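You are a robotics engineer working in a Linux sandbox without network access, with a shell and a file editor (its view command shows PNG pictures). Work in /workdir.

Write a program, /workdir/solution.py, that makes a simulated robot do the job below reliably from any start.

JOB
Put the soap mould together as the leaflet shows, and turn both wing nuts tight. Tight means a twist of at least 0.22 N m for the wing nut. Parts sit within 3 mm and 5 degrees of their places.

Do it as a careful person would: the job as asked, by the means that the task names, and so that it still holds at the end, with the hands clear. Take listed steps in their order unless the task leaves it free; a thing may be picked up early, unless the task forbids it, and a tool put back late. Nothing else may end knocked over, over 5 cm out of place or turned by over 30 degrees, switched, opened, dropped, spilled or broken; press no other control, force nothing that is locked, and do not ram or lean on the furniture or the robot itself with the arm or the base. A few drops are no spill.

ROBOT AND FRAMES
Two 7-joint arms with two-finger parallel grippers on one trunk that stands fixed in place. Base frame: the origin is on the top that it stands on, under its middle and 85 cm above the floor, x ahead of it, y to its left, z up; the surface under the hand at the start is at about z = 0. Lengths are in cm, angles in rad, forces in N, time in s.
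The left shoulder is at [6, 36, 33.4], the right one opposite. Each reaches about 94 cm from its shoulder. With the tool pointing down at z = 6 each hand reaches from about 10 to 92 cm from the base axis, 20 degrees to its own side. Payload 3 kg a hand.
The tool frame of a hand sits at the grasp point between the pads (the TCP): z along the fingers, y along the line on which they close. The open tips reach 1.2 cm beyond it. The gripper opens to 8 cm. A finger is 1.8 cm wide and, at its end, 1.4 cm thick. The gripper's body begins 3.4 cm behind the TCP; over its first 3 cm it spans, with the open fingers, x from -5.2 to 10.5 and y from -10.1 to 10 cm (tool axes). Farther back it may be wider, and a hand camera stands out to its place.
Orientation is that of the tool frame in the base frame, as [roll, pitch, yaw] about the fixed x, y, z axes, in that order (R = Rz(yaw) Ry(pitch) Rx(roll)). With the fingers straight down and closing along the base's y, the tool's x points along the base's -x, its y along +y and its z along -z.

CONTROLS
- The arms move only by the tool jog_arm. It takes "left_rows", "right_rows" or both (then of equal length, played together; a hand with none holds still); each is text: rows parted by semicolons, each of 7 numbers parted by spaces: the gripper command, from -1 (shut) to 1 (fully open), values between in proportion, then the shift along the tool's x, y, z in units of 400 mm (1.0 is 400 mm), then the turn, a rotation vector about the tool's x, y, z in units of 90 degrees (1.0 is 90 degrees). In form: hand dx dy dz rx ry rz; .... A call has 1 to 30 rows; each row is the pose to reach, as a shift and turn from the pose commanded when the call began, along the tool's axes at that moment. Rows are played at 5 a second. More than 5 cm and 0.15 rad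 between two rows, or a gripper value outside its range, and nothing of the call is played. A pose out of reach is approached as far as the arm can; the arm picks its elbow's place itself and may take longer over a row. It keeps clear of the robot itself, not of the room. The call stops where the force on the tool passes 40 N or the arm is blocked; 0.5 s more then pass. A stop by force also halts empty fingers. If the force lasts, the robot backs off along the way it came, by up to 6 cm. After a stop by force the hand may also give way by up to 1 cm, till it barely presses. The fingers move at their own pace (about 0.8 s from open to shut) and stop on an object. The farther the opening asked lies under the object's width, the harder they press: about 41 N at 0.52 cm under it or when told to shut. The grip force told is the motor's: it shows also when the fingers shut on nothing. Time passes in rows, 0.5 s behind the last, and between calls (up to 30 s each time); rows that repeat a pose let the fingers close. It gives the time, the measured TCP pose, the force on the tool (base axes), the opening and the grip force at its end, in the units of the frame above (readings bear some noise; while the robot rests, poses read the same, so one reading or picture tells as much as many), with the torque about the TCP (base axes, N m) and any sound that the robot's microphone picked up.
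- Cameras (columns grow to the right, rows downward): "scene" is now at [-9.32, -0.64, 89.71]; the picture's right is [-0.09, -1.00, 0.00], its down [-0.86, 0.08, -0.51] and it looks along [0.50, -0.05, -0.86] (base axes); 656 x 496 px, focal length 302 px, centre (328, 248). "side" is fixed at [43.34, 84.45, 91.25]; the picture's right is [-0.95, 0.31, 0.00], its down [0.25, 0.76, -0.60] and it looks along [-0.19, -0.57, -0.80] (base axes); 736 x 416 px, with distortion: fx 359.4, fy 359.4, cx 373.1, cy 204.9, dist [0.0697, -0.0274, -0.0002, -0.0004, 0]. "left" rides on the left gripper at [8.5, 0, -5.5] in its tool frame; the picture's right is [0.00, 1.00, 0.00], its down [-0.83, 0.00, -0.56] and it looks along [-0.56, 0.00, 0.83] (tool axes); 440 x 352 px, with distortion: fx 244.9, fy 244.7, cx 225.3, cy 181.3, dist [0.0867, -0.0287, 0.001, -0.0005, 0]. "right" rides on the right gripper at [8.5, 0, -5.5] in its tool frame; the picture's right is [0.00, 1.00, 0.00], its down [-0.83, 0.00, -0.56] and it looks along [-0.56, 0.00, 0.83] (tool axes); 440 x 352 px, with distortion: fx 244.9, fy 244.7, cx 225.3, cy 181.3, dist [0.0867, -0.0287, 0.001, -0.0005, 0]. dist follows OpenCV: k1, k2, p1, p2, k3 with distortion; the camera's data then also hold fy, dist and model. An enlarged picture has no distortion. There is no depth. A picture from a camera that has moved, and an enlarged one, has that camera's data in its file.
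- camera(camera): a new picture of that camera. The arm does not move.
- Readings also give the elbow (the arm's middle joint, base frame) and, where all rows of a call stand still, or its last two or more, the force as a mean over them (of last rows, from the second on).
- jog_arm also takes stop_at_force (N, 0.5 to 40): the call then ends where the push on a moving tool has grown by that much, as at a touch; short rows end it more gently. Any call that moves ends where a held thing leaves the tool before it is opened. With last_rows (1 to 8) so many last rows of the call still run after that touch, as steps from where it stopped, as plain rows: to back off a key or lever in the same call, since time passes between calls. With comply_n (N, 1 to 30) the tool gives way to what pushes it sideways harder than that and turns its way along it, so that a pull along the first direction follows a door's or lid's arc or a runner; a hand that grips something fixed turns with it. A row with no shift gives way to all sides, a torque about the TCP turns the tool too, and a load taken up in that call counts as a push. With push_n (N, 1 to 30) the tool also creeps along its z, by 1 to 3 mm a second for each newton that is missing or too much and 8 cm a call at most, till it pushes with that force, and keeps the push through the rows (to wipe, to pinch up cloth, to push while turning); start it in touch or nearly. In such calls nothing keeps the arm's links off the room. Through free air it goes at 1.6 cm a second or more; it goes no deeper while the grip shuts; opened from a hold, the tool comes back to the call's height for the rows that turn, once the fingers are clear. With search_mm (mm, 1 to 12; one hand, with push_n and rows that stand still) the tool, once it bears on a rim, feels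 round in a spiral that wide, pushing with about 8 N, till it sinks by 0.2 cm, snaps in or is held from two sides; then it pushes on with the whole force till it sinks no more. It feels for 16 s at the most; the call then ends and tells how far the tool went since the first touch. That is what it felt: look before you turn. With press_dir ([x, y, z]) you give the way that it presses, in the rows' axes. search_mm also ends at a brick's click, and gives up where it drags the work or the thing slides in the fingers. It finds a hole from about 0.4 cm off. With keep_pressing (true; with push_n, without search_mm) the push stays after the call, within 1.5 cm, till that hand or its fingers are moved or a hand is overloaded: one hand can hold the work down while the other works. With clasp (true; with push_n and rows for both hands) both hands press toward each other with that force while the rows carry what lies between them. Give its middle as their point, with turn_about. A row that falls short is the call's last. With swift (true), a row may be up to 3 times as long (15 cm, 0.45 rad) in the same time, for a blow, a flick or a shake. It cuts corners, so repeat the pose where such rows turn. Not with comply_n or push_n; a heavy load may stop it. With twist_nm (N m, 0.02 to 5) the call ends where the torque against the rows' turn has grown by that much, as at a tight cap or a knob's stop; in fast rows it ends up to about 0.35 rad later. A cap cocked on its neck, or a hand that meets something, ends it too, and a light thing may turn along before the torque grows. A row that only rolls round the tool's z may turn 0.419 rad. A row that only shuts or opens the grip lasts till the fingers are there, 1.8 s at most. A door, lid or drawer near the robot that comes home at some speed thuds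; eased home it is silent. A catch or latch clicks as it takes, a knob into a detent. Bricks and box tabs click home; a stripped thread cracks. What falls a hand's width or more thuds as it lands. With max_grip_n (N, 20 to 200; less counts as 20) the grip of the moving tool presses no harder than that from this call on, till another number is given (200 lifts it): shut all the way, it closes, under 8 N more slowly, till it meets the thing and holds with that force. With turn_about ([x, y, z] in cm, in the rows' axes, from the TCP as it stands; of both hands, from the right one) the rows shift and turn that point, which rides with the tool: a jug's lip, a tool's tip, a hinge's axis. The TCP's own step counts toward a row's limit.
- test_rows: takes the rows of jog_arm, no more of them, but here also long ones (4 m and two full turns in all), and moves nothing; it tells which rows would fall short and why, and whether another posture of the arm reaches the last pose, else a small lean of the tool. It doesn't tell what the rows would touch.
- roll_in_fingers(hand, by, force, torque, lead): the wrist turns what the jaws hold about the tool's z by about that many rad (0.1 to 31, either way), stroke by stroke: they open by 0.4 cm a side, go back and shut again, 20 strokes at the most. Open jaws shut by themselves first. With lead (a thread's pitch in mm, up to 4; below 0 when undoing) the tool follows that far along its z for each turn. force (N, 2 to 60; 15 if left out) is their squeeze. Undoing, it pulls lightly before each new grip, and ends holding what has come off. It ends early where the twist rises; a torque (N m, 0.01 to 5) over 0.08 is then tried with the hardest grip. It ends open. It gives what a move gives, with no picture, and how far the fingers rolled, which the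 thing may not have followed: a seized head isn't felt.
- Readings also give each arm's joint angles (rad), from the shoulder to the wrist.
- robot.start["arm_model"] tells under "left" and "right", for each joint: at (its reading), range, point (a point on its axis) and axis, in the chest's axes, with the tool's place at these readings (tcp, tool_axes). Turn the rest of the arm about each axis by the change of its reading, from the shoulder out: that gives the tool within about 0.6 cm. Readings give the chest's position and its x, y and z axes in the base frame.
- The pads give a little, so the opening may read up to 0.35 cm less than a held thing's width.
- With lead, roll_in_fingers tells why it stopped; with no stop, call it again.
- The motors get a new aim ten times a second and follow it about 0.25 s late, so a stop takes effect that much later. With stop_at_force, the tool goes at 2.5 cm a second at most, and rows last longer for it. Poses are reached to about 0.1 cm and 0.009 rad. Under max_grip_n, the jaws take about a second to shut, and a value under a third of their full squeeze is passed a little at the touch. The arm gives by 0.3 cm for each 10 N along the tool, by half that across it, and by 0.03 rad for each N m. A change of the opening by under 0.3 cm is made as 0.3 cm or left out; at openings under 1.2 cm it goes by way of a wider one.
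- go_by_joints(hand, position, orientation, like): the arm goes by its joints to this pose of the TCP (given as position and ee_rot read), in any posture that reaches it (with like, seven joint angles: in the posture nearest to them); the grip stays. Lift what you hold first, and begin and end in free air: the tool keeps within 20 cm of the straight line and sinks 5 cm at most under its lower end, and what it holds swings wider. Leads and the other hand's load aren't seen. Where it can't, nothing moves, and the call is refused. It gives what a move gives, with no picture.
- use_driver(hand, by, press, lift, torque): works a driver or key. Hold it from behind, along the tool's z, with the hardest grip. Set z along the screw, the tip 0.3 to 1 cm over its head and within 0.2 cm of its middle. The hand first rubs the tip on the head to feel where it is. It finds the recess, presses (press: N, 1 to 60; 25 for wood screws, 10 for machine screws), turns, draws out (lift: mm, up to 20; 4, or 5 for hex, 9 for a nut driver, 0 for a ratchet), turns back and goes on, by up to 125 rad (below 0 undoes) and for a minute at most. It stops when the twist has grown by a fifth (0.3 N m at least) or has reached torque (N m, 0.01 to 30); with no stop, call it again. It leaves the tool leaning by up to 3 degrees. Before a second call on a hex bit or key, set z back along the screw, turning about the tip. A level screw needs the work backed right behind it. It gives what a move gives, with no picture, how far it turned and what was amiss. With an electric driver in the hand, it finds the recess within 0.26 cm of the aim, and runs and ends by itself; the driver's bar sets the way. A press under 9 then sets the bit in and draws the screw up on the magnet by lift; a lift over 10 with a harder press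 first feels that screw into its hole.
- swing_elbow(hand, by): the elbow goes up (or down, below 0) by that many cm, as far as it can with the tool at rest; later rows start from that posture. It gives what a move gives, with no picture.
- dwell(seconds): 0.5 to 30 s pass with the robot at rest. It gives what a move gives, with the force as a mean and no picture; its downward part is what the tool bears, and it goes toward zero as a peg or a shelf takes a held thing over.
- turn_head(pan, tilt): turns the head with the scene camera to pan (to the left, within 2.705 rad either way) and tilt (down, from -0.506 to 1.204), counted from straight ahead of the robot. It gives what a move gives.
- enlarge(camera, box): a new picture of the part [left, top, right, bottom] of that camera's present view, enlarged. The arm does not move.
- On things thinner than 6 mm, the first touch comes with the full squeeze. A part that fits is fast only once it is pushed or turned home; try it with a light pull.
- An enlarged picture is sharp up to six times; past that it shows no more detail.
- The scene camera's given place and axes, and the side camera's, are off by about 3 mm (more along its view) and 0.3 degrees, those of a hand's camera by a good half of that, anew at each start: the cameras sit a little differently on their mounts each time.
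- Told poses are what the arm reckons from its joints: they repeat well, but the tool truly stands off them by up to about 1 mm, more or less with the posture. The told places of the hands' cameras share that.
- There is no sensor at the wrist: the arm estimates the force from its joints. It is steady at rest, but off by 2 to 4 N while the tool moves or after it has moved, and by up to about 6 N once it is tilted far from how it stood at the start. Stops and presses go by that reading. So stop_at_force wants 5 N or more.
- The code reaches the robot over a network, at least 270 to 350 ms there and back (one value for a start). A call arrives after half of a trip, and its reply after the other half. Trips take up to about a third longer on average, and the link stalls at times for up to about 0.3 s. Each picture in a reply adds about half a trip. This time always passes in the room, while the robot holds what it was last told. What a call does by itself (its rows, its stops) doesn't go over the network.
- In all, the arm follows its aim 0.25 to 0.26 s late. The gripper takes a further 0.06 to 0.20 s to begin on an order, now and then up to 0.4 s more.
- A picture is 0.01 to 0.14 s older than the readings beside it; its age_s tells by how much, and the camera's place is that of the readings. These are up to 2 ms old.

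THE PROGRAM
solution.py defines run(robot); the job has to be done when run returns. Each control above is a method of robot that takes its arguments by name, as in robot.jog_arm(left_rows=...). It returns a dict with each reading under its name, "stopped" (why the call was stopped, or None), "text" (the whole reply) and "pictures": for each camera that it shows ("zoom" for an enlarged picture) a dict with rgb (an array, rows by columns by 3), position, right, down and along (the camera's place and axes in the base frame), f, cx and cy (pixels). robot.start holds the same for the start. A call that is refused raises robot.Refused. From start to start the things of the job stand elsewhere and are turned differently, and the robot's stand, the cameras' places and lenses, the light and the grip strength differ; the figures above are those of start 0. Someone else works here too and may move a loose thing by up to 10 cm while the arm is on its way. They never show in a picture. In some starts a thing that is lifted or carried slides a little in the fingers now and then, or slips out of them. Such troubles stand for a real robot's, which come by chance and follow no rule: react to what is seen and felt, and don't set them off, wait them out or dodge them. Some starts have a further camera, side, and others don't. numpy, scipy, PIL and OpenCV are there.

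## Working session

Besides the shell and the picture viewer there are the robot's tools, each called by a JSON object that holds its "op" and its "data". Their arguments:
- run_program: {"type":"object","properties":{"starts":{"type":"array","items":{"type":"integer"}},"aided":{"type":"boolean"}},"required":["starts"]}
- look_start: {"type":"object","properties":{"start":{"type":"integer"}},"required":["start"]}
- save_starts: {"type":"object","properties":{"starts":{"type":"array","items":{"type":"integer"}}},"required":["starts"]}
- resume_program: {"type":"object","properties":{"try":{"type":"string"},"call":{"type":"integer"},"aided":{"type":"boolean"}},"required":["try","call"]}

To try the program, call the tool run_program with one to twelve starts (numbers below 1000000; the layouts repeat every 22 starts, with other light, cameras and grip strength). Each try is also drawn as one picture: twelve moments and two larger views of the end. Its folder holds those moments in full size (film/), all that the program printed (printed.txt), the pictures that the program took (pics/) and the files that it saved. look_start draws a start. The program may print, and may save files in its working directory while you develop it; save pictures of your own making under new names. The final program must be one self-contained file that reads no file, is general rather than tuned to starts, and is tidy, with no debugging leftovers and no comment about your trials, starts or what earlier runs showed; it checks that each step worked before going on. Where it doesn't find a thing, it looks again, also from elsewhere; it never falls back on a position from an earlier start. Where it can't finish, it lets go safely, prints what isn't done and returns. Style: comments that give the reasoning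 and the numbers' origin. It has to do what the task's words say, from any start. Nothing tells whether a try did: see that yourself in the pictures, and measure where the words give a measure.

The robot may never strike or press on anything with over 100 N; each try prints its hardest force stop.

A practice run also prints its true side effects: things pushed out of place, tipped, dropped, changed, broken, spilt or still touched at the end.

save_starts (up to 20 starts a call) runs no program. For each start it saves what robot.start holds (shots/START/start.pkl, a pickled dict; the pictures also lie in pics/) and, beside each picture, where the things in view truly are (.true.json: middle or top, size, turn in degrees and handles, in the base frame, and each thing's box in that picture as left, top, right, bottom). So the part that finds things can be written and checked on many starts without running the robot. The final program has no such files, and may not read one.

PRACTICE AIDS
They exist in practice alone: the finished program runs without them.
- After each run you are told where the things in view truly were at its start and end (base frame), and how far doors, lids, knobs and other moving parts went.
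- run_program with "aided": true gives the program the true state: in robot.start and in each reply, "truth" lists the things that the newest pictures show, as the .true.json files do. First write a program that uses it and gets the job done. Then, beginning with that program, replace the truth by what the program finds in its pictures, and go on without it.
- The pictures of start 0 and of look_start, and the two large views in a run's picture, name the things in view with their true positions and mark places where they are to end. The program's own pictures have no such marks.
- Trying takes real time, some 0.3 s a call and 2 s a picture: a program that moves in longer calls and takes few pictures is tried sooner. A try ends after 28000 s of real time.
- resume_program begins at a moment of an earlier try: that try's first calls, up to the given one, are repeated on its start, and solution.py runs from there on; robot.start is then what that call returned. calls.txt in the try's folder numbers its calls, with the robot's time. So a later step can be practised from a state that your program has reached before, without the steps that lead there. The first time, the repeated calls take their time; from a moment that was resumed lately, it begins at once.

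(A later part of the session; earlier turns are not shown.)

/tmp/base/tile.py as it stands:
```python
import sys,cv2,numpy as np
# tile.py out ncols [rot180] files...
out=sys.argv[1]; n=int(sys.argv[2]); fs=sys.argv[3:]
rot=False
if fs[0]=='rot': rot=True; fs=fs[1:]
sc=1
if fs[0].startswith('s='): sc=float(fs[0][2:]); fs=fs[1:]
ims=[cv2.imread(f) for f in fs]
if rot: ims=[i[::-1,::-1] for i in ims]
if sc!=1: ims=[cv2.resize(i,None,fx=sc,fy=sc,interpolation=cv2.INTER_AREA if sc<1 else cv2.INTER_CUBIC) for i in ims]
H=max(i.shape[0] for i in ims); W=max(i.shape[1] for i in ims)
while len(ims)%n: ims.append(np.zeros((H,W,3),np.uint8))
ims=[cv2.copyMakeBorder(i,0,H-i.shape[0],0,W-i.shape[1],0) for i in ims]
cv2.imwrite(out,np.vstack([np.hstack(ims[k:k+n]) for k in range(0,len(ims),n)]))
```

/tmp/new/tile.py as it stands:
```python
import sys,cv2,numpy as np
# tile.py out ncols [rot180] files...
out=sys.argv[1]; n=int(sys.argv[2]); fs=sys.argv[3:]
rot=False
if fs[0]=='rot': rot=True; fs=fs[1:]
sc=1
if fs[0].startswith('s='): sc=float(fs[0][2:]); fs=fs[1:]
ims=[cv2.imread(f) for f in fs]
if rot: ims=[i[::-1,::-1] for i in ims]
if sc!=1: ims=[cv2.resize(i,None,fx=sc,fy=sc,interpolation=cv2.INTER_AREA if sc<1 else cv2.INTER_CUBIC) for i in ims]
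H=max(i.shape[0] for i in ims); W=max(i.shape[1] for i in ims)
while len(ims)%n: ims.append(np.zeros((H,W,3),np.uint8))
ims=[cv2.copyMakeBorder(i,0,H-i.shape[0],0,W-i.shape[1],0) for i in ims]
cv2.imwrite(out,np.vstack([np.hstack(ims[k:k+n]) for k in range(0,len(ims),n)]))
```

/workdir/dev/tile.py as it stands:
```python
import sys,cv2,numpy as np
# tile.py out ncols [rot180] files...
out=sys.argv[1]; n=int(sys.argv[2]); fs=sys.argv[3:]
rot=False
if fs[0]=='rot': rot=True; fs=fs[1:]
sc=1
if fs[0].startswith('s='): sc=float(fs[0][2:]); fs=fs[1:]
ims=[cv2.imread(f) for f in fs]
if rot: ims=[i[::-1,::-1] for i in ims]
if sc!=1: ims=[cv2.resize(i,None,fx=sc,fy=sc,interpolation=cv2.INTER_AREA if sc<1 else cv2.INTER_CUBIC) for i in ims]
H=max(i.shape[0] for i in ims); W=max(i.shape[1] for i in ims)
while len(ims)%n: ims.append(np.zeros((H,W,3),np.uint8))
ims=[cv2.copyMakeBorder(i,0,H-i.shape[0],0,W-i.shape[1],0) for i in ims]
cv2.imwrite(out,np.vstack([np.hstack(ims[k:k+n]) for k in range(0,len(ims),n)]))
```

{"op": "run_program", "data": {"starts": [173,174,175,176,177,178,179,180]}}

```text
start 173: the program ran to its end; ended at 1068 s after 553 calls; force stops 0; side effects: none; picture: runs/051_start173/film.png
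truly, at the start (base frame, cm): mould side middle [33.3, 23.8, 3.7], turned 0.0 degrees; mould side middle [33.3, 16.0, 3.7], turned 0.0 degrees; long divider middle [33.3, 19.9, 3.7], turned 0.0 degrees; mould end middle [35.3, -18.7, 3.4], turned 0.0 degrees; mould end middle [35.3, -22.0, 3.4], turned 0.0 degrees; cross divider middle [35.3, -24.9, 3.4], turned 0.0 degrees; cross divider middle [35.3, -27.6, 3.4], turned 0.0 degrees; cross divider middle [35.3, -30.3, 3.4], turned 0.0 degrees; clamp block middle [23.1, 8.2, 3.6], turned -90.0 degrees; clamp block middle [23.1, 0.2, 3.6], turned -90.0 degrees; wing nut middle [19.9, -26.4, 1.7], turned -69.0 degrees; wing nut middle [20.9, -17.9, 1.7], turned 158.0 degrees; shutter crank middle [70.1, -28.0, 38.4], turned to 0.0 degrees (shut 0.0, open 360.0); stain spray trigger middle [50.3, 15.3, 18.3], turned to -0.0 degrees (shut 0.0, open 18.0); sprayer pump handle middle [63.0, 2.0, 24.1], slid to 0.0 (shut 0.0, open 9.0); grater drum middle [38.0, -43.0, 13.5], turned to 0.0 degrees (shut 0.0, open 360.0)
truly, at the end (base frame, cm): mould side middle [30.8, -1.9, 4.6], turned 90.0 degrees; mould side middle [42.4, -1.8, 4.6], turned -90.0 degrees; long divider middle [36.6, -1.8, 4.6], turned -90.0 degrees; mould end middle [36.6, 7.0, 4.9], turned -180.0 degrees; mould end middle [36.5, -10.6, 4.9], turned 0.0 degrees; cross divider middle [36.7, -1.8, 4.9], turned 0.0 degrees; cross divider middle [36.6, 2.4, 4.9], turned 0.0 degrees; cross divider middle [36.6, -6.1, 4.9], turned -180.0 degrees; clamp block middle [36.6, 8.9, 5.4], turned 91.0 degrees; clamp block middle [36.7, -12.6, 5.4], turned -92.0 degrees; wing nut middle [36.6, -13.2, 9.1], turned 150.0 degrees; wing nut middle [36.6, 9.6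, 9.1], turned -85.0 degrees; water pitcher middle [28.6, 74.0, 8.5], turned -125.0 degrees; detergent pump middle [64.0, 73.0, 22.9], slid to -0.0 (shut 0.0, open 1.3); softener pump middle [64.0, 59.0, 22.9], slid to -0.0 (shut 0.0, open 1.3); grater drum middle [38.0, -43.0, 13.5], turned to 0.0 degrees (shut 0.0, open 360.0)
truly, parts that move: shutter crank turns from 0 (shut) to 360 (open) degrees: 0 at the start, 0 to 0 on the way, 0 at the end; stain spray trigger turns from 0 (shut) to 18 (open) degrees: -0 at the start, -0 to -0 on the way, -0 at the end; sprayer pump handle slides from 0 (shut) to 90 (open) mm: 0 at the start, 0 to 0 on the way, 0 at the end; grater drum turns from 0 (shut) to 360 (open) degrees: 0 at the start, 0 to 0 on the way, 0 at the end; sprayer trigger button slides from 0 (shut) to 4 (open) mm: -0 at the start, -0 to -0 on the way, -0 at the end; soap flaker crank turns from 0 (shut) to 360 (open) degrees: 0 at the start, 0 to 0 on the way, 0 at the end; flake drawer slides from 0 (shut) to 80 (open) mm: 0 at the start, 0 to 0 on the way, 0 at the end; softener pump slides from 0 (shut) to 13 (open) mm: -0 at the start, -0 to -0 on the way, -0 at the end
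Setback: the end is not in the fingers
Setback: the wing nut is not in the fingers
The mould is together and both wing nuts are tight.

start 174: the program ran to its end; ended at 939 s after 514 calls; force stops 0; side effects: none; picture: runs/051_start174/film.png
truly, at the start (base frame, cm): mould side middle [28.3, 33.8, 3.7], turned 0.0 degrees; mould side middle [28.3, 26.0, 3.7], turned 0.0 degrees; long divider middle [28.3, 29.9, 3.7], turned 0.0 degrees; mould end middle [30.3, -8.7, 3.4], turned 0.0 degrees; mould end middle [19.5, -18.9, 3.1], turned -82.0 degrees; cross divider middle [30.3, -14.9, 3.4], turned 0.0 degrees; cross divider middle [30.3, -17.6, 3.4], turned 0.0 degrees; cross divider middle [30.3, -20.3, 3.4], turned 0.0 degrees; clamp block middle [18.1, 18.2, 3.6], turned -90.0 degrees; clamp block middle [18.1, 10.2, 3.6], turned -90.0 degrees; wing nut middle [14.0, -16.4, 1.0], turned -156.0 degrees; wing nut middle [18.1, -5.2, 2.0], turned -90.0 degrees; shutter crank middle [65.1, -18.0, 38.4], turned to 0.0 degrees (shut 0.0, open 360.0); stain spray trigger middle [45.3, 25.3, 18.3], turned to -0.0 degrees (shut 0.0, open 18.0); battery charger plug middle [70.7, -14.0, 14.0], turned -90.0 degrees; sprayer trigger button middle [58.0, 6.2, 21.0], slid to -0.0 (shut 0.0, open 0.4)
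truly, at the end (base frame, cm): mould side middle [25.9, 8.1, 4.6], turned 90.0 degrees; mould side middle [37.6, 8.0, 4.6], turned -90.0 degrees; long divider middle [31.7, 8.1, 4.6], turned -90.0 degrees; mould end middle [31.8, 16.9, 4.9], turned 0.0 degrees; mould end middle [31.7, -0.7, 4.9], turned 180.0 degrees; cross divider middle [31.8, 8.1, 4.9], turned 179.0 degrees; cross divider middle [31.8, 12.3, 4.9], turned 180.0 degrees; cross divider middle [31.7, 3.9, 4.9], turned 179.0 degrees; clamp block middle [31.9, 18.8, 5.4], turned 90.0 degrees; clamp block middle [31.7, -2.6, 5.4], turned -90.0 degrees; wing nut middle [31.6, -3.2, 9.1], turned -143.0 degrees; wing nut middle [31.8, 19.6, 9.1], turned -122.0 degrees; softener pump middle [59.0, 69.0, 22.9], slid to -0.0 (shut 0.0, open 1.3); water pitcher middle [23.6, 84.0, 8.5], turned -125.0 degrees; soap mould leaflet middle [42.4, 57.8, 13.3], turned -90.0 degrees; scrubbing brush middle [22.0, 67.0, 1.9], turned -70.0 degrees
truly, parts that move: shutter crank turns from 0 (shut) to 360 (open) degrees: 0 at the start, 0 to 0 on the way, 0 at the end; stain spray trigger turns from 0 (shut) to 18 (open) degrees: -0 at the start, -0 to -0 on the way, -0 at the end; sprayer trigger button slides from 0 (shut) to 4 (open) mm: -0 at the start, -0 to -0 on the way, -0 at the end; sprayer pump handle slides from 0 (shut) to 90 (open) mm: 0 at the start, 0 to 0 on the way, 0 at the end; softener pump slides from 0 (shut) to 13 (open) mm: -0 at the start, -0 to -0 on the way, -0 at the end; soap flaker crank turns from 0 (shut) to 360 (open) degrees: 0 at the start, 0 to 0 on the way, 0 at the end; flake drawer slides from 0 (shut) to 80 (open) mm: 0 at the start, 0 to 0 on the way, 0 at the end
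The mould is together and both wing nuts are tight.

start 175: the program ran to its end; ended at 1183 s after 609 calls; force stops 0; side effects: none; picture: runs/051_start175/film.png
truly, at the start (base frame, cm): mould side middle [28.3, 23.8, 3.7], turned 0.0 degrees; mould side middle [28.3, 16.0, 3.7], turned 0.0 degrees; long divider middle [28.3, 19.9, 3.7], turned 0.0 degrees; mould end middle [30.3, -18.7, 3.4], turned 0.0 degrees; mould end middle [30.3, -22.0, 3.4], turned 0.0 degrees; cross divider middle [30.3, -24.9, 3.4], turned 0.0 degrees; cross divider middle [30.3, -27.6, 3.4], turned 0.0 degrees; cross divider middle [30.3, -30.3, 3.4], turned 0.0 degrees; clamp block middle [18.1, 8.2, 3.6], turned -90.0 degrees; clamp block middle [16.0, -24.1, 3.6], turned 142.0 degrees; wing nut middle [16.6, -9.1, 1.7], turned -27.0 degrees; wing nut middle [18.9, -18.1, 1.7], turned -168.0 degrees; sprayer pump handle middle [58.0, 2.0, 24.1], slid to 0.0 (shut 0.0, open 9.0); sprayer trigger button middle [58.0, -3.8, 21.0], slid to -0.0 (shut 0.0, open 0.4); sprayer vent button middle [61.4, 2.0, 19.0], slid to -0.0 (shut 0.0, open 0.4); pressure sprayer middle [58.0, 1.3, 10.5], turned 90.0 degrees
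truly, at the end (base frame, cm): mould side middle [25.9, -1.9, 4.6], turned -91.0 degrees; mould side middle [37.5, -2.0, 4.6], turned -91.0 degrees; long divider middle [31.7, -1.9, 4.6], turned -90.0 degrees; mould end middle [31.8, 6.9, 4.9], turned 180.0 degrees; mould end middle [31.6, -10.7, 4.9], turned -1.0 degrees; cross divider middle [31.7, -2.0, 4.9], turned -1.0 degrees; cross divider middle [31.8, 2.3, 4.9], turned -1.0 degrees; cross divider middle [31.7, -6.2, 4.9], turned 179.0 degrees; clamp block middle [31.7, 8.8, 5.4], turned 90.0 degrees; clamp block middle [31.6, -12.7, 5.4], turned -91.0 degrees; wing nut middle [31.6, -13.3, 9.1], turned -59.0 degrees; wing nut middle [31.8, 9.5, 9.1], turned -73.0 degrees; detergent pump middle [59.0, 73.0, 22.9], slid to -0.0 (shut 0.0, open 1.3); hand-crank washer lid middle [47.8, 100.0, 24.0], turned to -0.0 degrees (shut 0.0, open 100.0); water pitcher middle [23.6, 74.0, 8.5], turned -125.0 degrees; softener pump middle [59.0, 59.0, 22.9], slid to -0.0 (shut 0.0, open 1.3)
truly, parts that move: sprayer pump handle slides from 0 (shut) to 90 (open) mm: 0 at the start, 0 to 0 on the way, 0 at the end; sprayer trigger button slides from 0 (shut) to 4 (open) mm: -0 at the start, -0 to -0 on the way, -0 at the end; sprayer vent button slides from 0 (shut) to 4 (open) mm: -0 at the start, -0 to -0 on the way, -0 at the end; grater drum turns from 0 (shut) to 360 (open) degrees: 0 at the start, 0 to 0 on the way, 0 at the end; stain spray trigger turns from 0 (shut) to 18 (open) degrees: -0 at the start, -0 to -0 on the way, -0 at the end; soap flaker crank turns from 0 (shut) to 360 (open) degrees: 0 at the start, 0 to 0 on the way, 0 at the end; detergent pump slides from 0 (shut) to 13 (open) mm: -0 at the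 start, -0 to -0 on the way, -0 at the end; hand-crank washer lid turns from 0 (shut) to 100 (open) degrees: -0 at the start, -0 to -0 on the way, -0 at the end
The mould is together and both wing nuts are tight.

start 176: the program ran to its end; ended at 1033 s after 544 calls; force stops 0; side effects: none; picture: runs/051_start176/film.png
truly, at the start (base frame, cm): mould side middle [28.3, 28.8, 3.7], turned 0.0 degrees; mould side middle [28.3, 21.0, 3.7], turned 0.0 degrees; long divider middle [28.3, 24.9, 3.7], turned 0.0 degrees; mould end middle [30.3, -13.7, 3.4], turned 0.0 degrees; mould end middle [30.3, -17.0, 3.4], turned 0.0 degrees; cross divider middle [30.3, -19.9, 3.4], turned 0.0 degrees; cross divider middle [30.3, -22.6, 3.4], turned 0.0 degrees; cross divider middle [30.3, -25.3, 3.4], turned 0.0 degrees; clamp block middle [18.1, 13.2, 3.6], turned -90.0 degrees; clamp block middle [18.1, 5.2, 3.6], turned -90.0 degrees; wing nut middle [15.4, -6.0, 1.7], turned 129.0 degrees; wing nut middle [17.0, -14.3, 1.7], turned -103.0 degrees; shutter crank middle [65.1, -23.0, 38.4], turned to 0.0 degrees (shut 0.0, open 360.0); stain spray trigger middle [45.3, 20.3, 18.3], turned to -0.0 degrees (shut 0.0, open 18.0); stain spray middle [48.5, 20.8, 11.8], turned -170.0 degrees; sprayer pump handle middle [58.0, 7.0, 24.1], slid to 0.0 (shut 0.0, open 9.0)
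truly, at the end (base frame, cm): mould side middle [25.8, 3.1, 4.6], turned 90.0 degrees; mould side middle [37.4, 3.1, 4.6], turned -90.0 degrees; long divider middle [31.6, 3.1, 4.6], turned -90.0 degrees; mould end middle [31.7, 11.9, 4.9], turned 180.0 degrees; mould end middle [31.5, -5.7, 4.9], turned 0.0 degrees; cross divider middle [31.6, 3.0, 4.9], turned 0.0 degrees; cross divider middle [31.6, 7.2, 4.9], turned 180.0 degrees; cross divider middle [31.6, -1.2, 4.9], turned 180.0 degrees; clamp block middle [31.6, 13.9, 5.4], turned 90.0 degrees; clamp block middle [31.6, -7.6, 5.4], turned -90.0 degrees; wing nut middle [31.6, -8.3, 9.1], turned -107.0 degrees; wing nut middle [31.7, 14.5, 9.1], turned -124.0 degrees; detergent pump middle [59.0, 78.0, 22.9], slid to -0.0 (shut 0.0, open 1.3); softener pump middle [59.0, 64.0, 22.9], slid to -0.0 (shut 0.0, open 1.3); water pitcher middle [23.6, 79.0, 8.5], turned -125.0 degrees; hand-crank washer lid middle [47.8, 105.0, 24.0], turned to -0.0 degrees (shut 0.0, open 100.0)
truly, parts that move: shutter crank turns from 0 (shut) to 360 (open) degrees: 0 at the start, 0 to 0 on the way, 0 at the end; stain spray trigger turns from 0 (shut) to 18 (open) degrees: -0 at the start, -0 to -0 on the way, -0 at the end; sprayer pump handle slides from 0 (shut) to 90 (open) mm: 0 at the start, 0 to 0 on the way, 0 at the end; sprayer trigger button slides from 0 (shut) to 4 (open) mm: -0 at the start, -0 to -0 on the way, -0 at the end; soap flaker crank turns from 0 (shut) to 360 (open) degrees: 0 at the start, 0 to 0 on the way, 0 at the end; flake drawer slides from 0 (shut) to 80 (open) mm: 0 at the start, 0 to 0 on the way, 0 at the end; softener pump slides from 0 (shut) to 13 (open) mm: -0 at the start, -0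 to -0 on the way, -0 at the end; detergent pump slides from 0 (shut) to 13 (open) mm: -0 at the start, -0 to -0 on the way, -0 at the end
The mould is together and both wing nuts are tight.

start 177: the program ran to its end; ended at 1019 s after 548 calls; force stops 0; side effects: none; picture: runs/051_start177/film.png
truly, at the start (base frame, cm): mould side middle [33.3, 23.8, 3.7], turned 0.0 degrees; mould side middle [33.3, 16.0, 3.7], turned 0.0 degrees; long divider middle [33.3, 19.9, 3.7], turned 0.0 degrees; mould end middle [25.0, -30.9, 3.1], turned -88.0 degrees; mould end middle [35.3, -22.0, 3.4], turned 0.0 degrees; cross divider middle [35.3, -24.9, 3.4], turned 0.0 degrees; cross divider middle [35.3, -27.6, 3.4], turned 0.0 degrees; cross divider middle [35.3, -30.3, 3.4], turned 0.0 degrees; clamp block middle [23.1, 8.2, 3.6], turned -90.0 degrees; clamp block middle [23.6, -9.2, 3.6], turned -35.0 degrees; wing nut middle [42.8, -17.9, 1.7], turned -23.0 degrees; wing nut middle [24.8, -16.6, 1.7], turned 2.0 degrees; sprayer pump handle middle [63.0, 2.0, 24.1], slid to 0.0 (shut 0.0, open 9.0); sprayer vent button middle [66.4, 2.0, 19.0], slid to -0.0 (shut 0.0, open 0.4); sprayer trigger button middle [63.0, -3.8, 21.0], slid to -0.0 (shut 0.0, open 0.4); stain spray trigger middle [50.3, 15.3, 18.3], turned to -0.0 degrees (shut 0.0, open 18.0)
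truly, at the end (base frame, cm): mould side middle [30.9, -1.8, 4.6], turned 89.0 degrees; mould side middle [42.5, -2.0, 4.6], turned -91.0 degrees; long divider middle [36.7, -1.9, 4.6], turned -91.0 degrees; mould end middle [36.6, -10.7, 4.9], turned 179.0 degrees; mould end middle [36.8, 7.0, 4.9], turned 179.0 degrees; cross divider middle [36.7, -1.9, 4.9], turned -1.0 degrees; cross divider middle [36.8, 2.3, 4.9], turned -1.0 degrees; cross divider middle [36.6, -6.1, 4.9], turned 179.0 degrees; clamp block middle [36.6, -12.6, 5.4], turned -91.0 degrees; clamp block middle [36.8, 9.0, 5.4], turned 90.0 degrees; wing nut middle [36.6, -13.2, 9.1], turned -10.0 degrees; wing nut middle [36.8, 9.6, 9.1], turned -148.0 degrees; water pitcher middle [28.6, 74.0, 8.5], turned -125.0 degrees; hand-crank washer lid middle [52.8, 100.0, 24.0], turned to -0.0 degrees (shut 0.0, open 100.0); detergent pump middle [64.0, 73.0, 22.9], slid to -0.0 (shut 0.0, open 1.3); softener pump middle [64.0, 59.0, 22.9], slid to -0.0 (shut 0.0, open 1.3)
truly, parts that move: sprayer pump handle slides from 0 (shut) to 90 (open) mm: 0 at the start, 0 to 0 on the way, 0 at the end; sprayer vent button slides from 0 (shut) to 4 (open) mm: -0 at the start, -0 to -0 on the way, -0 at the end; sprayer trigger button slides from 0 (shut) to 4 (open) mm: -0 at the start, -0 to -0 on the way, -0 at the end; stain spray trigger turns from 0 (shut) to 18 (open) degrees: -0 at the start, -0 to -0 on the way, -0 at the end; grater drum turns from 0 (shut) to 360 (open) degrees: 0 at the start, 0 to 0 on the way, 0 at the end; soap flaker crank turns from 0 (shut) to 360 (open) degrees: 0 at the start, 0 to 0 on the way, 0 at the end; flake drawer slides from 0 (shut) to 80 (open) mm: 0 at the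 start, 0 to 0 on the way, 0 at the end; softener pump slides from 0 (shut) to 13 (open) mm: -0 at the start, -0 to -0 on the way, -0 at the end
Setback: the side is not in the fingers
Setback: the left arm was stopped on its way: stopped (left hand): the held thing left the tool; the commanded pose is now the measured one
The mould is together and both wing nuts are tight.

start 178: the program ran to its end; ended at 1508 s after 781 calls; force stops 0; side effects: none; picture: runs/051_start178/film.png
truly, at the start (base frame, cm): mould side middle [33.3, 33.8, 3.7], turned 0.0 degrees; mould side middle [33.3, 26.0, 3.7], turned 0.0 degrees; long divider middle [33.3, 29.9, 3.7], turned 0.0 degrees; mould end middle [35.3, -8.7, 3.4], turned 0.0 degrees; mould end middle [35.3, -12.0, 3.4], turned 0.0 degrees; cross divider middle [35.3, -14.9, 3.4], turned 0.0 degrees; cross divider middle [35.3, -17.6, 3.4], turned 0.0 degrees; cross divider middle [35.3, -20.3, 3.4], turned 0.0 degrees; clamp block middle [23.1, 18.2, 3.6], turned -90.0 degrees; clamp block middle [23.8, -21.3, 3.6], turned 39.0 degrees; wing nut middle [24.7, -3.9, 1.7], turned -162.0 degrees; wing nut middle [20.8, -14.3, 1.7], turned -50.0 degrees; sprayer pump handle middle [63.0, 12.0, 24.1], slid to 0.0 (shut 0.0, open 9.0); stain spray trigger middle [50.3, 25.3, 18.3], turned to -0.0 degrees (shut 0.0, open 18.0); sprayer trigger button middle [63.0, 6.2, 21.0], slid to -0.0 (shut 0.0, open 0.4); shutter crank middle [70.1, -18.0, 38.4], turned to 0.0 degrees (shut 0.0, open 360.0)
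truly, at the end (base frame, cm): mould side middle [30.9, 8.3, 4.6], turned 90.0 degrees; mould side middle [42.5, 8.3, 4.6], turned -90.0 degrees; long divider middle [36.7, 8.3, 4.6], turned -90.0 degrees; mould end middle [36.7, 17.1, 4.9], turned 0.0 degrees; mould end middle [36.7, -0.4, 4.9], turned 0.0 degrees; cross divider middle [36.7, 8.3, 4.9], turned 0.0 degrees; cross divider middle [36.7, 12.5, 4.9], turned -180.0 degrees; cross divider middle [36.7, 4.1, 4.9], turned 180.0 degrees; clamp block middle [36.7, 18.9, 5.4], turned 90.0 degrees; clamp block middle [36.7, -2.4, 5.4], turned -91.0 degrees; wing nut middle [36.6, -3.1, 9.1], turned 30.0 degrees; wing nut middle [36.7, 19.7, 9.1], turned 106.0 degrees; water pitcher middle [28.6, 84.0, 8.5], turned -125.0 degrees; softener pump middle [64.0, 69.0, 22.9], slid to -0.0 (shut 0.0, open 1.3); detergent pump middle [64.0, 83.0, 22.9], slid to -0.0 (shut 0.0, open 1.3); soap mould leaflet middle [47.4, 57.8, 13.3], turned -90.0 degrees
truly, parts that move: sprayer pump handle slides from 0 (shut) to 90 (open) mm: 0 at the start, 0 to 0 on the way, 0 at the end; stain spray trigger turns from 0 (shut) to 18 (open) degrees: -0 at the start, -0 to -0 on the way, -0 at the end; sprayer trigger button slides from 0 (shut) to 4 (open) mm: -0 at the start, -0 to -0 on the way, -0 at the end; shutter crank turns from 0 (shut) to 360 (open) degrees: 0 at the start, 0 to 0 on the way, 0 at the end; grater drum turns from 0 (shut) to 360 (open) degrees: 0 at the start, 0 to 0 on the way, 0 at the end; soap flaker crank turns from 0 (shut) to 360 (open) degrees: 0 at the start, 0 to 0 on the way, 0 at the end; flake drawer slides from 0 (shut) to 80 (open) mm: 0 at the start, 0 to 0 on the way, 0 at the end; softener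 pump slides from 0 (shut) to 13 (open) mm: -0 at the start, -0 to -0 on the way, -0 at the end
Setback: the side is no longer where it was
Setback: the side is no longer where it was
Setback: the side is no longer where it was
Setback: no hand gets at the side
Setback: the side is not in the fingers
The mould is together and both wing nuts are tight.

start 179: the program ran to its end; ended at 1245 s after 646 calls; force stops 0; side effects: none; picture: runs/051_start179/film.png
truly, at the start (base frame, cm): mould side middle [33.3, 28.8, 3.7], turned 0.0 degrees; mould side middle [33.3, 21.0, 3.7], turned 0.0 degrees; long divider middle [33.3, 24.9, 3.7], turned 0.0 degrees; mould end middle [35.3, -13.7, 3.4], turned 0.0 degrees; mould end middle [35.3, -17.0, 3.4], turned 0.0 degrees; cross divider middle [35.3, -19.9, 3.4], turned 0.0 degrees; cross divider middle [35.3, -22.6, 3.4], turned 0.0 degrees; cross divider middle [35.3, -25.3, 3.4], turned 0.0 degrees; clamp block middle [16.0, -10.0, 2.5], turned 177.0 degrees; clamp block middle [24.6, -4.7, 3.6], turned -75.0 degrees; wing nut middle [22.6, -25.7, 1.7], turned -26.0 degrees; wing nut middle [21.5, -14.7, 1.7], turned 23.0 degrees; sprayer pump handle middle [63.0, 7.0, 24.1], slid to 0.0 (shut 0.0, open 9.0); stain spray trigger middle [50.3, 20.3, 18.3], turned to -0.0 degrees (shut 0.0, open 18.0); sprayer trigger button middle [63.0, 1.2, 21.0], slid to -0.0 (shut 0.0, open 0.4); battery charger plug middle [75.7, -19.0, 14.0], turned -90.0 degrees
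truly, at the end (base frame, cm): mould side middle [30.9, 3.2, 4.6], turned 90.0 degrees; mould side middle [42.5, 3.2, 4.6], turned -90.0 degrees; long divider middle [36.7, 3.2, 4.6], turned -90.0 degrees; mould end middle [36.8, 12.1, 4.9], turned -180.0 degrees; mould end middle [36.7, -5.6, 4.9], turned 0.0 degrees; cross divider middle [36.8, 3.2, 4.9], turned 0.0 degrees; cross divider middle [36.7, 7.5, 4.9], turned 0.0 degrees; cross divider middle [36.7, -1.0, 4.9], turned 180.0 degrees; clamp block middle [36.7, -7.5, 5.4], turned -90.0 degrees; clamp block middle [36.7, 14.0, 5.4], turned 90.0 degrees; wing nut middle [36.8, 14.7, 9.1], turned -5.0 degrees; wing nut middle [36.7, -8.1, 9.1], turned -78.0 degrees; water pitcher middle [28.6, 79.0, 8.5], turned -125.0 degrees; detergent pump middle [64.0, 78.0, 22.9], slid to -0.0 (shut 0.0, open 1.3); softener pump middle [64.0, 64.0, 22.9], slid to -0.0 (shut 0.0, open 1.3); hand-crank washer lid middle [52.8, 105.0, 24.0], turned to -0.0 degrees (shut 0.0, open 100.0)
truly, parts that move: sprayer pump handle slides from 0 (shut) to 90 (open) mm: 0 at the start, 0 to 0 on the way, 0 at the end; stain spray trigger turns from 0 (shut) to 18 (open) degrees: -0 at the start, -0 to -0 on the way, -0 at the end; sprayer trigger button slides from 0 (shut) to 4 (open) mm: -0 at the start, -0 to -0 on the way, -0 at the end; soap flaker crank turns from 0 (shut) to 360 (open) degrees: 0 at the start, 0 to 0 on the way, 0 at the end; grater drum turns from 0 (shut) to 360 (open) degrees: 0 at the start, 0 to 0 on the way, 0 at the end; flake drawer slides from 0 (shut) to 80 (open) mm: 0 at the start, 0 to 0 on the way, 0 at the end; softener pump slides from 0 (shut) to 13 (open) mm: -0 at the start, -0 to -0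 on the way, -0 at the end; detergent pump slides from 0 (shut) to 13 (open) mm: -0 at the start, -0 to -0 on the way, -0 at the end
Setback: the left arm was stopped on its way: stopped (left hand): the held thing left the tool; the commanded pose is now the measured one
Setback: the left arm was stopped on its way: stopped (left hand): the held thing left the tool; the commanded pose is now the measured one
The mould is together and both wing nuts are tight.

start 180: the program ran to its end; ended at 1024 s after 550 calls; force stops 0; side effects: none; picture: runs/051_start180/film.png
truly, at the start (base frame, cm): mould side middle [28.3, 28.8, 3.7], turned 0.0 degrees; mould side middle [28.3, 21.0, 3.7], turned 0.0 degrees; long divider middle [28.3, 24.9, 3.7], turned 0.0 degrees; mould end middle [30.3, -13.7, 3.4], turned 0.0 degrees; mould end middle [30.3, -17.0, 3.4], turned 0.0 degrees; cross divider middle [30.3, -19.9, 3.4], turned 0.0 degrees; cross divider middle [30.3, -22.6, 3.4], turned 0.0 degrees; cross divider middle [30.3, -25.3, 3.4], turned 0.0 degrees; clamp block middle [18.1, 13.1, 3.6], turned -90.0 degrees; clamp block middle [18.4, -24.6, 3.6], turned -92.0 degrees; wing nut middle [16.2, -15.3, 1.7], turned 177.0 degrees; wing nut middle [17.6, -7.2, 1.7], turned -102.0 degrees; sprayer pump handle middle [58.0, 7.0, 24.1], slid to 0.0 (shut 0.0, open 9.0); sprayer trigger button middle [58.0, 1.2, 21.0], slid to -0.0 (shut 0.0, open 0.4); stain spray trigger middle [45.3, 20.3, 18.3], turned to -0.0 degrees (shut 0.0, open 18.0); pressure sprayer middle [58.0, 6.3, 10.5], turned 90.0 degrees
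truly, at the end (base frame, cm): mould side middle [25.8, 3.1, 4.6], turned 90.0 degrees; mould side middle [37.4, 3.0, 4.6], turned -90.0 degrees; long divider middle [31.6, 3.1, 4.6], turned -90.0 degrees; mould end middle [31.7, 11.9, 4.9], turned 180.0 degrees; mould end middle [31.6, -5.7, 4.9], turned 0.0 degrees; cross divider middle [31.7, 3.0, 4.9], turned 0.0 degrees; cross divider middle [31.7, 7.2, 4.9], turned -180.0 degrees; cross divider middle [31.6, -1.2, 4.9], turned 180.0 degrees; clamp block middle [31.7, 13.9, 5.4], turned 90.0 degrees; clamp block middle [31.6, -7.7, 5.4], turned -90.0 degrees; wing nut middle [31.7, 14.5, 9.1], turned 5.0 degrees; wing nut middle [31.6, -8.3, 9.1], turned -59.0 degrees; detergent pump middle [59.1, 78.0, 22.9], slid to -0.0 (shut 0.0, open 1.3); softener pump middle [59.0, 64.0, 22.9], slid to -0.0 (shut 0.0, open 1.3); water pitcher middle [23.6, 79.0, 8.5], turned -125.0 degrees; hand-crank washer lid middle [47.8, 105.0, 24.0], turned to -0.0 degrees (shut 0.0, open 100.0)
truly, parts that move: sprayer pump handle slides from 0 (shut) to 90 (open) mm: 0 at the start, 0 to 0 on the way, 0 at the end; sprayer trigger button slides from 0 (shut) to 4 (open) mm: -0 at the start, -0 to -0 on the way, -0 at the end; stain spray trigger turns from 0 (shut) to 18 (open) degrees: -0 at the start, -0 to -0 on the way, -0 at the end; shutter crank turns from 0 (shut) to 360 (open) degrees: 0 at the start, 0 to 0 on the way, 0 at the end; grater drum turns from 0 (shut) to 360 (open) degrees: 0 at the start, 0 to 0 on the way, 0 at the end; soap flaker crank turns from 0 (shut) to 360 (open) degrees: 0 at the start, 0 to 0 on the way, 0 at the end; flake drawer slides from 0 (shut) to 80 (open) mm: 0 at the start, 0 to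 0 on the way, 0 at the end; softener pump slides from 0 (shut) to 13 (open) mm: -0 at the start, -0 to -0 on the way, -0 at the end
The mould is together and both wing nuts are tight.
```

```bash
cd /workdir; ls runs/051_start178/pics | grep png | tr '\n' ' ' | cut -c1-1500; echo; sed -n 1,200p runs/051_start178/calls.txt | awk '{printf "%s:%s:%s ", $1,$2,substr($4,1,2)}'
```

```text
000_left.png 000_right.png 000_scene.png 000_side.png 006_zoom.png 007_zoom.png 008_zoom.png 009_zoom.png 012_zoom.png 014_zoom.png 017_zoom.png 020_zoom.png 022_zoom.png 025_zoom.png 028_zoom.png 031_zoom.png 033_zoom.png 036_zoom.png 038_zoom.png 041_zoom.png 043_zoom.png 046_zoom.png 048_zoom.png 051_zoom.png 053_zoom.png 062_zoom.png 064_zoom.png 067_zoom.png 069_zoom.png 071_zoom.png 077_zoom.png 078_zoom.png 079_zoom.png 080_zoom.png 083_zoom.png 085_zoom.png 088_zoom.png 090_zoom.png 093_zoom.png 095_zoom.png 097_zoom.png 099_zoom.png 100_zoom.png 101_zoom.png 103_zoom.png 106_zoom.png 108_zoom.png 110_zoom.png 113_zoom.png 115_zoom.png 117_zoom.png 118_zoom.png 119_zoom.png 120_zoom.png 123_zoom.png 125_zoom.png 133_zoom.png 143_zoom.png 146_zoom.png 148_zoom.png 153_zoom.png 157_zoom.png 161_zoom.png 163_zoom.png 170_zoom.png 174_zoom.png 176_zoom.png 179_zoom.png 183_zoom.png 185_zoom.png 187_zoom.png 189_zoom.png 192_zoom.png 193_zoom.png 194_zoom.png 195_zoom.png 197_zoom.png 199_zoom.png 201_zoom.png 204_zoom.png 206_zoom.png 208_zoom.png 211_zoom.png 212_zoom.png 213_zoom.png 214_zoom.png 216_zoom.png 218_zoom.png 220_zoom.png 223_zoom.png 225_zoom.png 227_zoom.png 229_zoom.png 230_zoom.png 231_zoom.png 232_zoom.png 234_zoom.png 237_zoom.png 239_zoom.png 241_zoom.png 249_zoom.png 257_zoom.png 260_zoom.png 262_zoom.png 264_zoom.png 268_zoom.png 269_zoom.png 270_zoom.png 271_zoom.png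 274_zoom.png 276_zoom.png 278_zoom.png 280_zoom.png 282_zoom.png 284_zoom.png 287

1:1.7:jo 2:3.6:jo 3:6.5:go 4:8.3:go 5:8.7:en 6:9.2:en 7:9.7:en 8:10.3:en 9:13.4:go 10:13.7:en 11:16.2:go 12:16.6:en 13:20.9:go 14:21.2:en 15:32.3:go 16:32.6:en 17:37.1:go 18:37.4:en 19:41.6:go 20:41.9:en 21:48.0:go 22:48.3:en 23:53.8:go 24:54.1:en 25:57.1:go 26:57.4:en 27:60.1:go 28:60.4:en 29:62.5:go 30:62.8:en 31:65.9:go 32:66.3:en 33:70.3:go 34:70.7:en 35:73.1:go 36:73.5:en 37:76.8:go 38:77.2:en 39:79.8:go 40:80.1:en 41:83.5:go 42:83.8:en 43:86.2:go 44:89.6:go 45:91.8:go 46:94.6:go 47:97.6:go 48:97.9:en 49:100.6:go 50:100.9:en 51:104.8:go 52:105.1:en 53:107.8:go 54:108.2:en 55:109.7:go 56:110.0:en 57:113.7:go 58:116.7:go 59:120.6:go 60:120.9:en 61:121.4:en 62:121.9:en 63:122.4:en 64:127.2:go 65:127.5:en 66:132.9:go 67:133.2:en 68:137.3:go 69:137.7:en 70:143.7:go 71:144.1:en 72:149.4:go 73:149.8:en 74:152.8:go 75:153.1:en 76:157.1:go 77:157.4:en 78:157.9:en 79:158.5:en 80:159.0:en 81:165.3:go 82:165.6:en 83:167.6:go 84:168.0:en 85:170.1:go 86:170.4:en 87:174.8:go 88:175.2:en 89:178.5:go 90:178.8:en 91:180.4:go 92:180.7:en 93:183.7:go 94:184.0:en 95:184.5:en 96:185.0:en 97:185.6:en 98:189.7:go 99:190.0:en 100:192.3:go 101:192.6:en 102:194.8:go 103:197.6:go 104:200.6:jo 105:203.1:go 106:205.4:go 107:208.1:go 108:208.5:en 109:210.9:jo 110:212.8:jo 111:215.1:jo 112:216.5:jo 113:217.9:jo 114:219.3:go 115:222.1:go 116:223.7:go 117:224.0:en 118:225.5:jo 119:225.8:en 120:227.4:jo 121:227.7:en 122:229.2:jo 123:231.2:jo 124:232.7:jo 125:234.3:jo 126:234.7:en 127:241.1:jo 128:244.4:go 129:244.8:en 130:246.4:jo 131:247.9:jo 132:249.3:go 133:249.7:en 134:251.8:go 135:252.1:en 136:256.8:go 137:258.9:go 138:260.8:jo 139:263.0:go 140:266.1:go 141:266.5:en 142:268.1:jo 143:270.7:go 144:271.1:en 145:274.7:go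 146:275.1:en 147:278.1:jo 148:281.8:go 149:282.2:en 150:283.8:jo 151:287.2:go 152:287.6:en 153:290.0:go 154:290.4:en 155:293.4:go 156:293.8:en 157:298.4:go 158:298.7:en 159:303.5:go 160:303.8:en 161:304.3:en 162:304.8:en 163:305.4:en 164:310.1:go 165:310.4:en 166:315.0:go 167:315.3:en 168:319.4:go 169:319.7:en 170:325.8:go 171:326.1:en 172:331.5:go 173:331.9:en 174:334.9:go 175:335.2:en 176:339.2:go 177:339.6:en 178:340.1:en 179:340.6:en 180:341.1:en 181:345.9:go 182:346.2:en 183:350.1:go 184:350.4:en 185:352.9:go 186:353.2:en 187:357.7:go 188:358.1:en 189:360.5:go 190:360.9:en 191:364.0:go 192:364.3:en 193:367.4:go 194:367.8:en 195:368.3:en 196:368.8:en 197:369.3:en 198:374.9:go 199:375.2:en 200:377.7:go 
```

View /workdir/runs/051_start178/film.png

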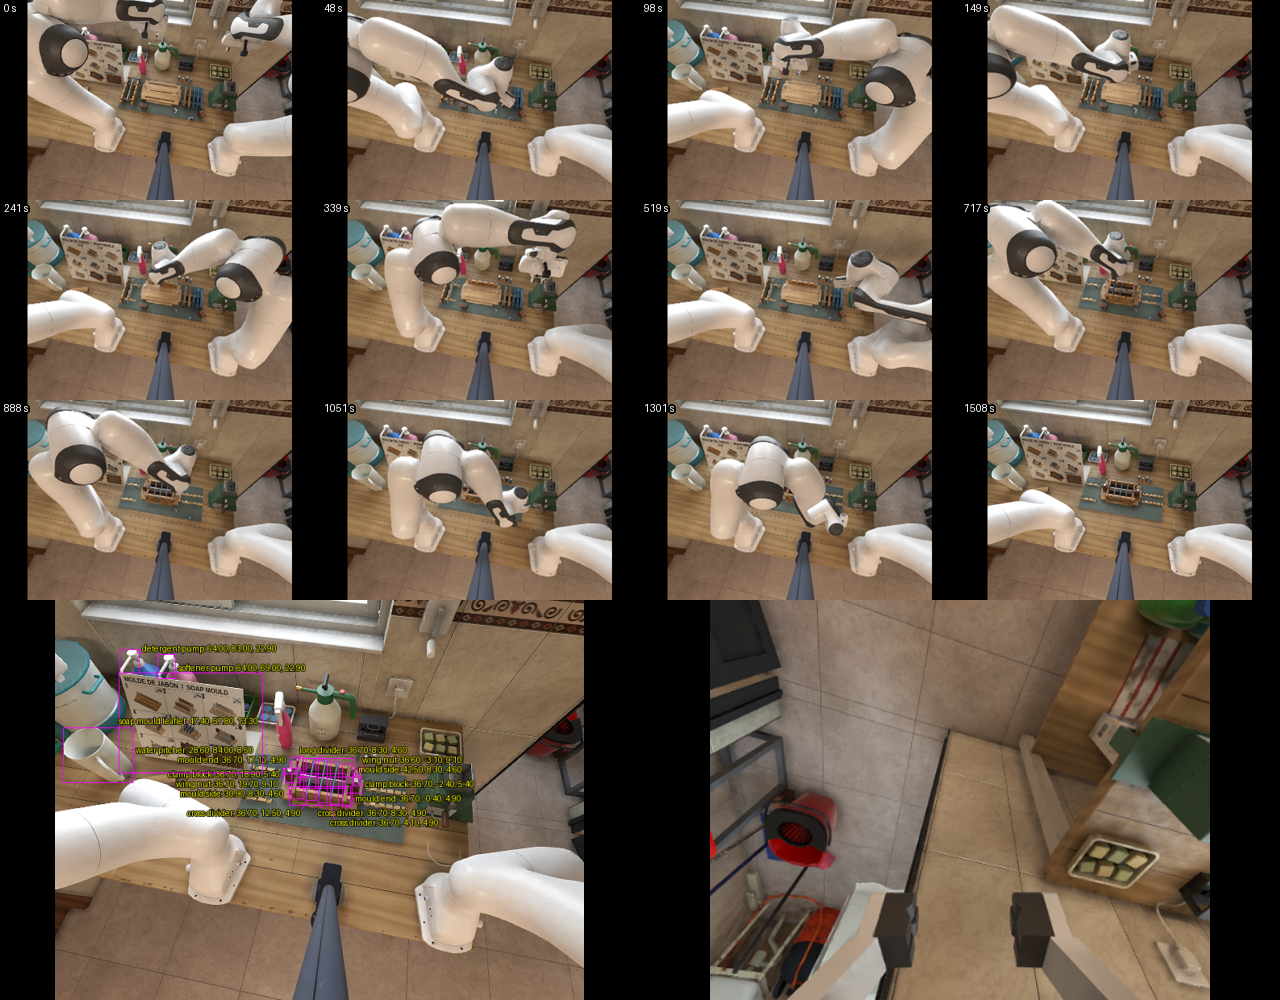

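```bash
cd /workdir/runs/051_start178/pics; python /workdir/dev/tile.py /tmp/a.png 4 006_zoom.png 007_zoom.png 008_zoom.png 009_zoom.png 062_zoom.png 064_zoom.png 067_zoom.png 069_zoom.png 071_zoom.png 123_zoom.png 125_zoom.png 133_zoom.png; python /workdir/dev/tile.py /tmp/b.png 4 157_zoom.png 161_zoom.png 163_zoom.png 170_zoom.png 174_zoom.png 176_zoom.png 179_zoom.png 183_zoom.png 185_zoom.png 187_zoom.png 189_zoom.png 239_zoom.png
```

```text
(no output)
```

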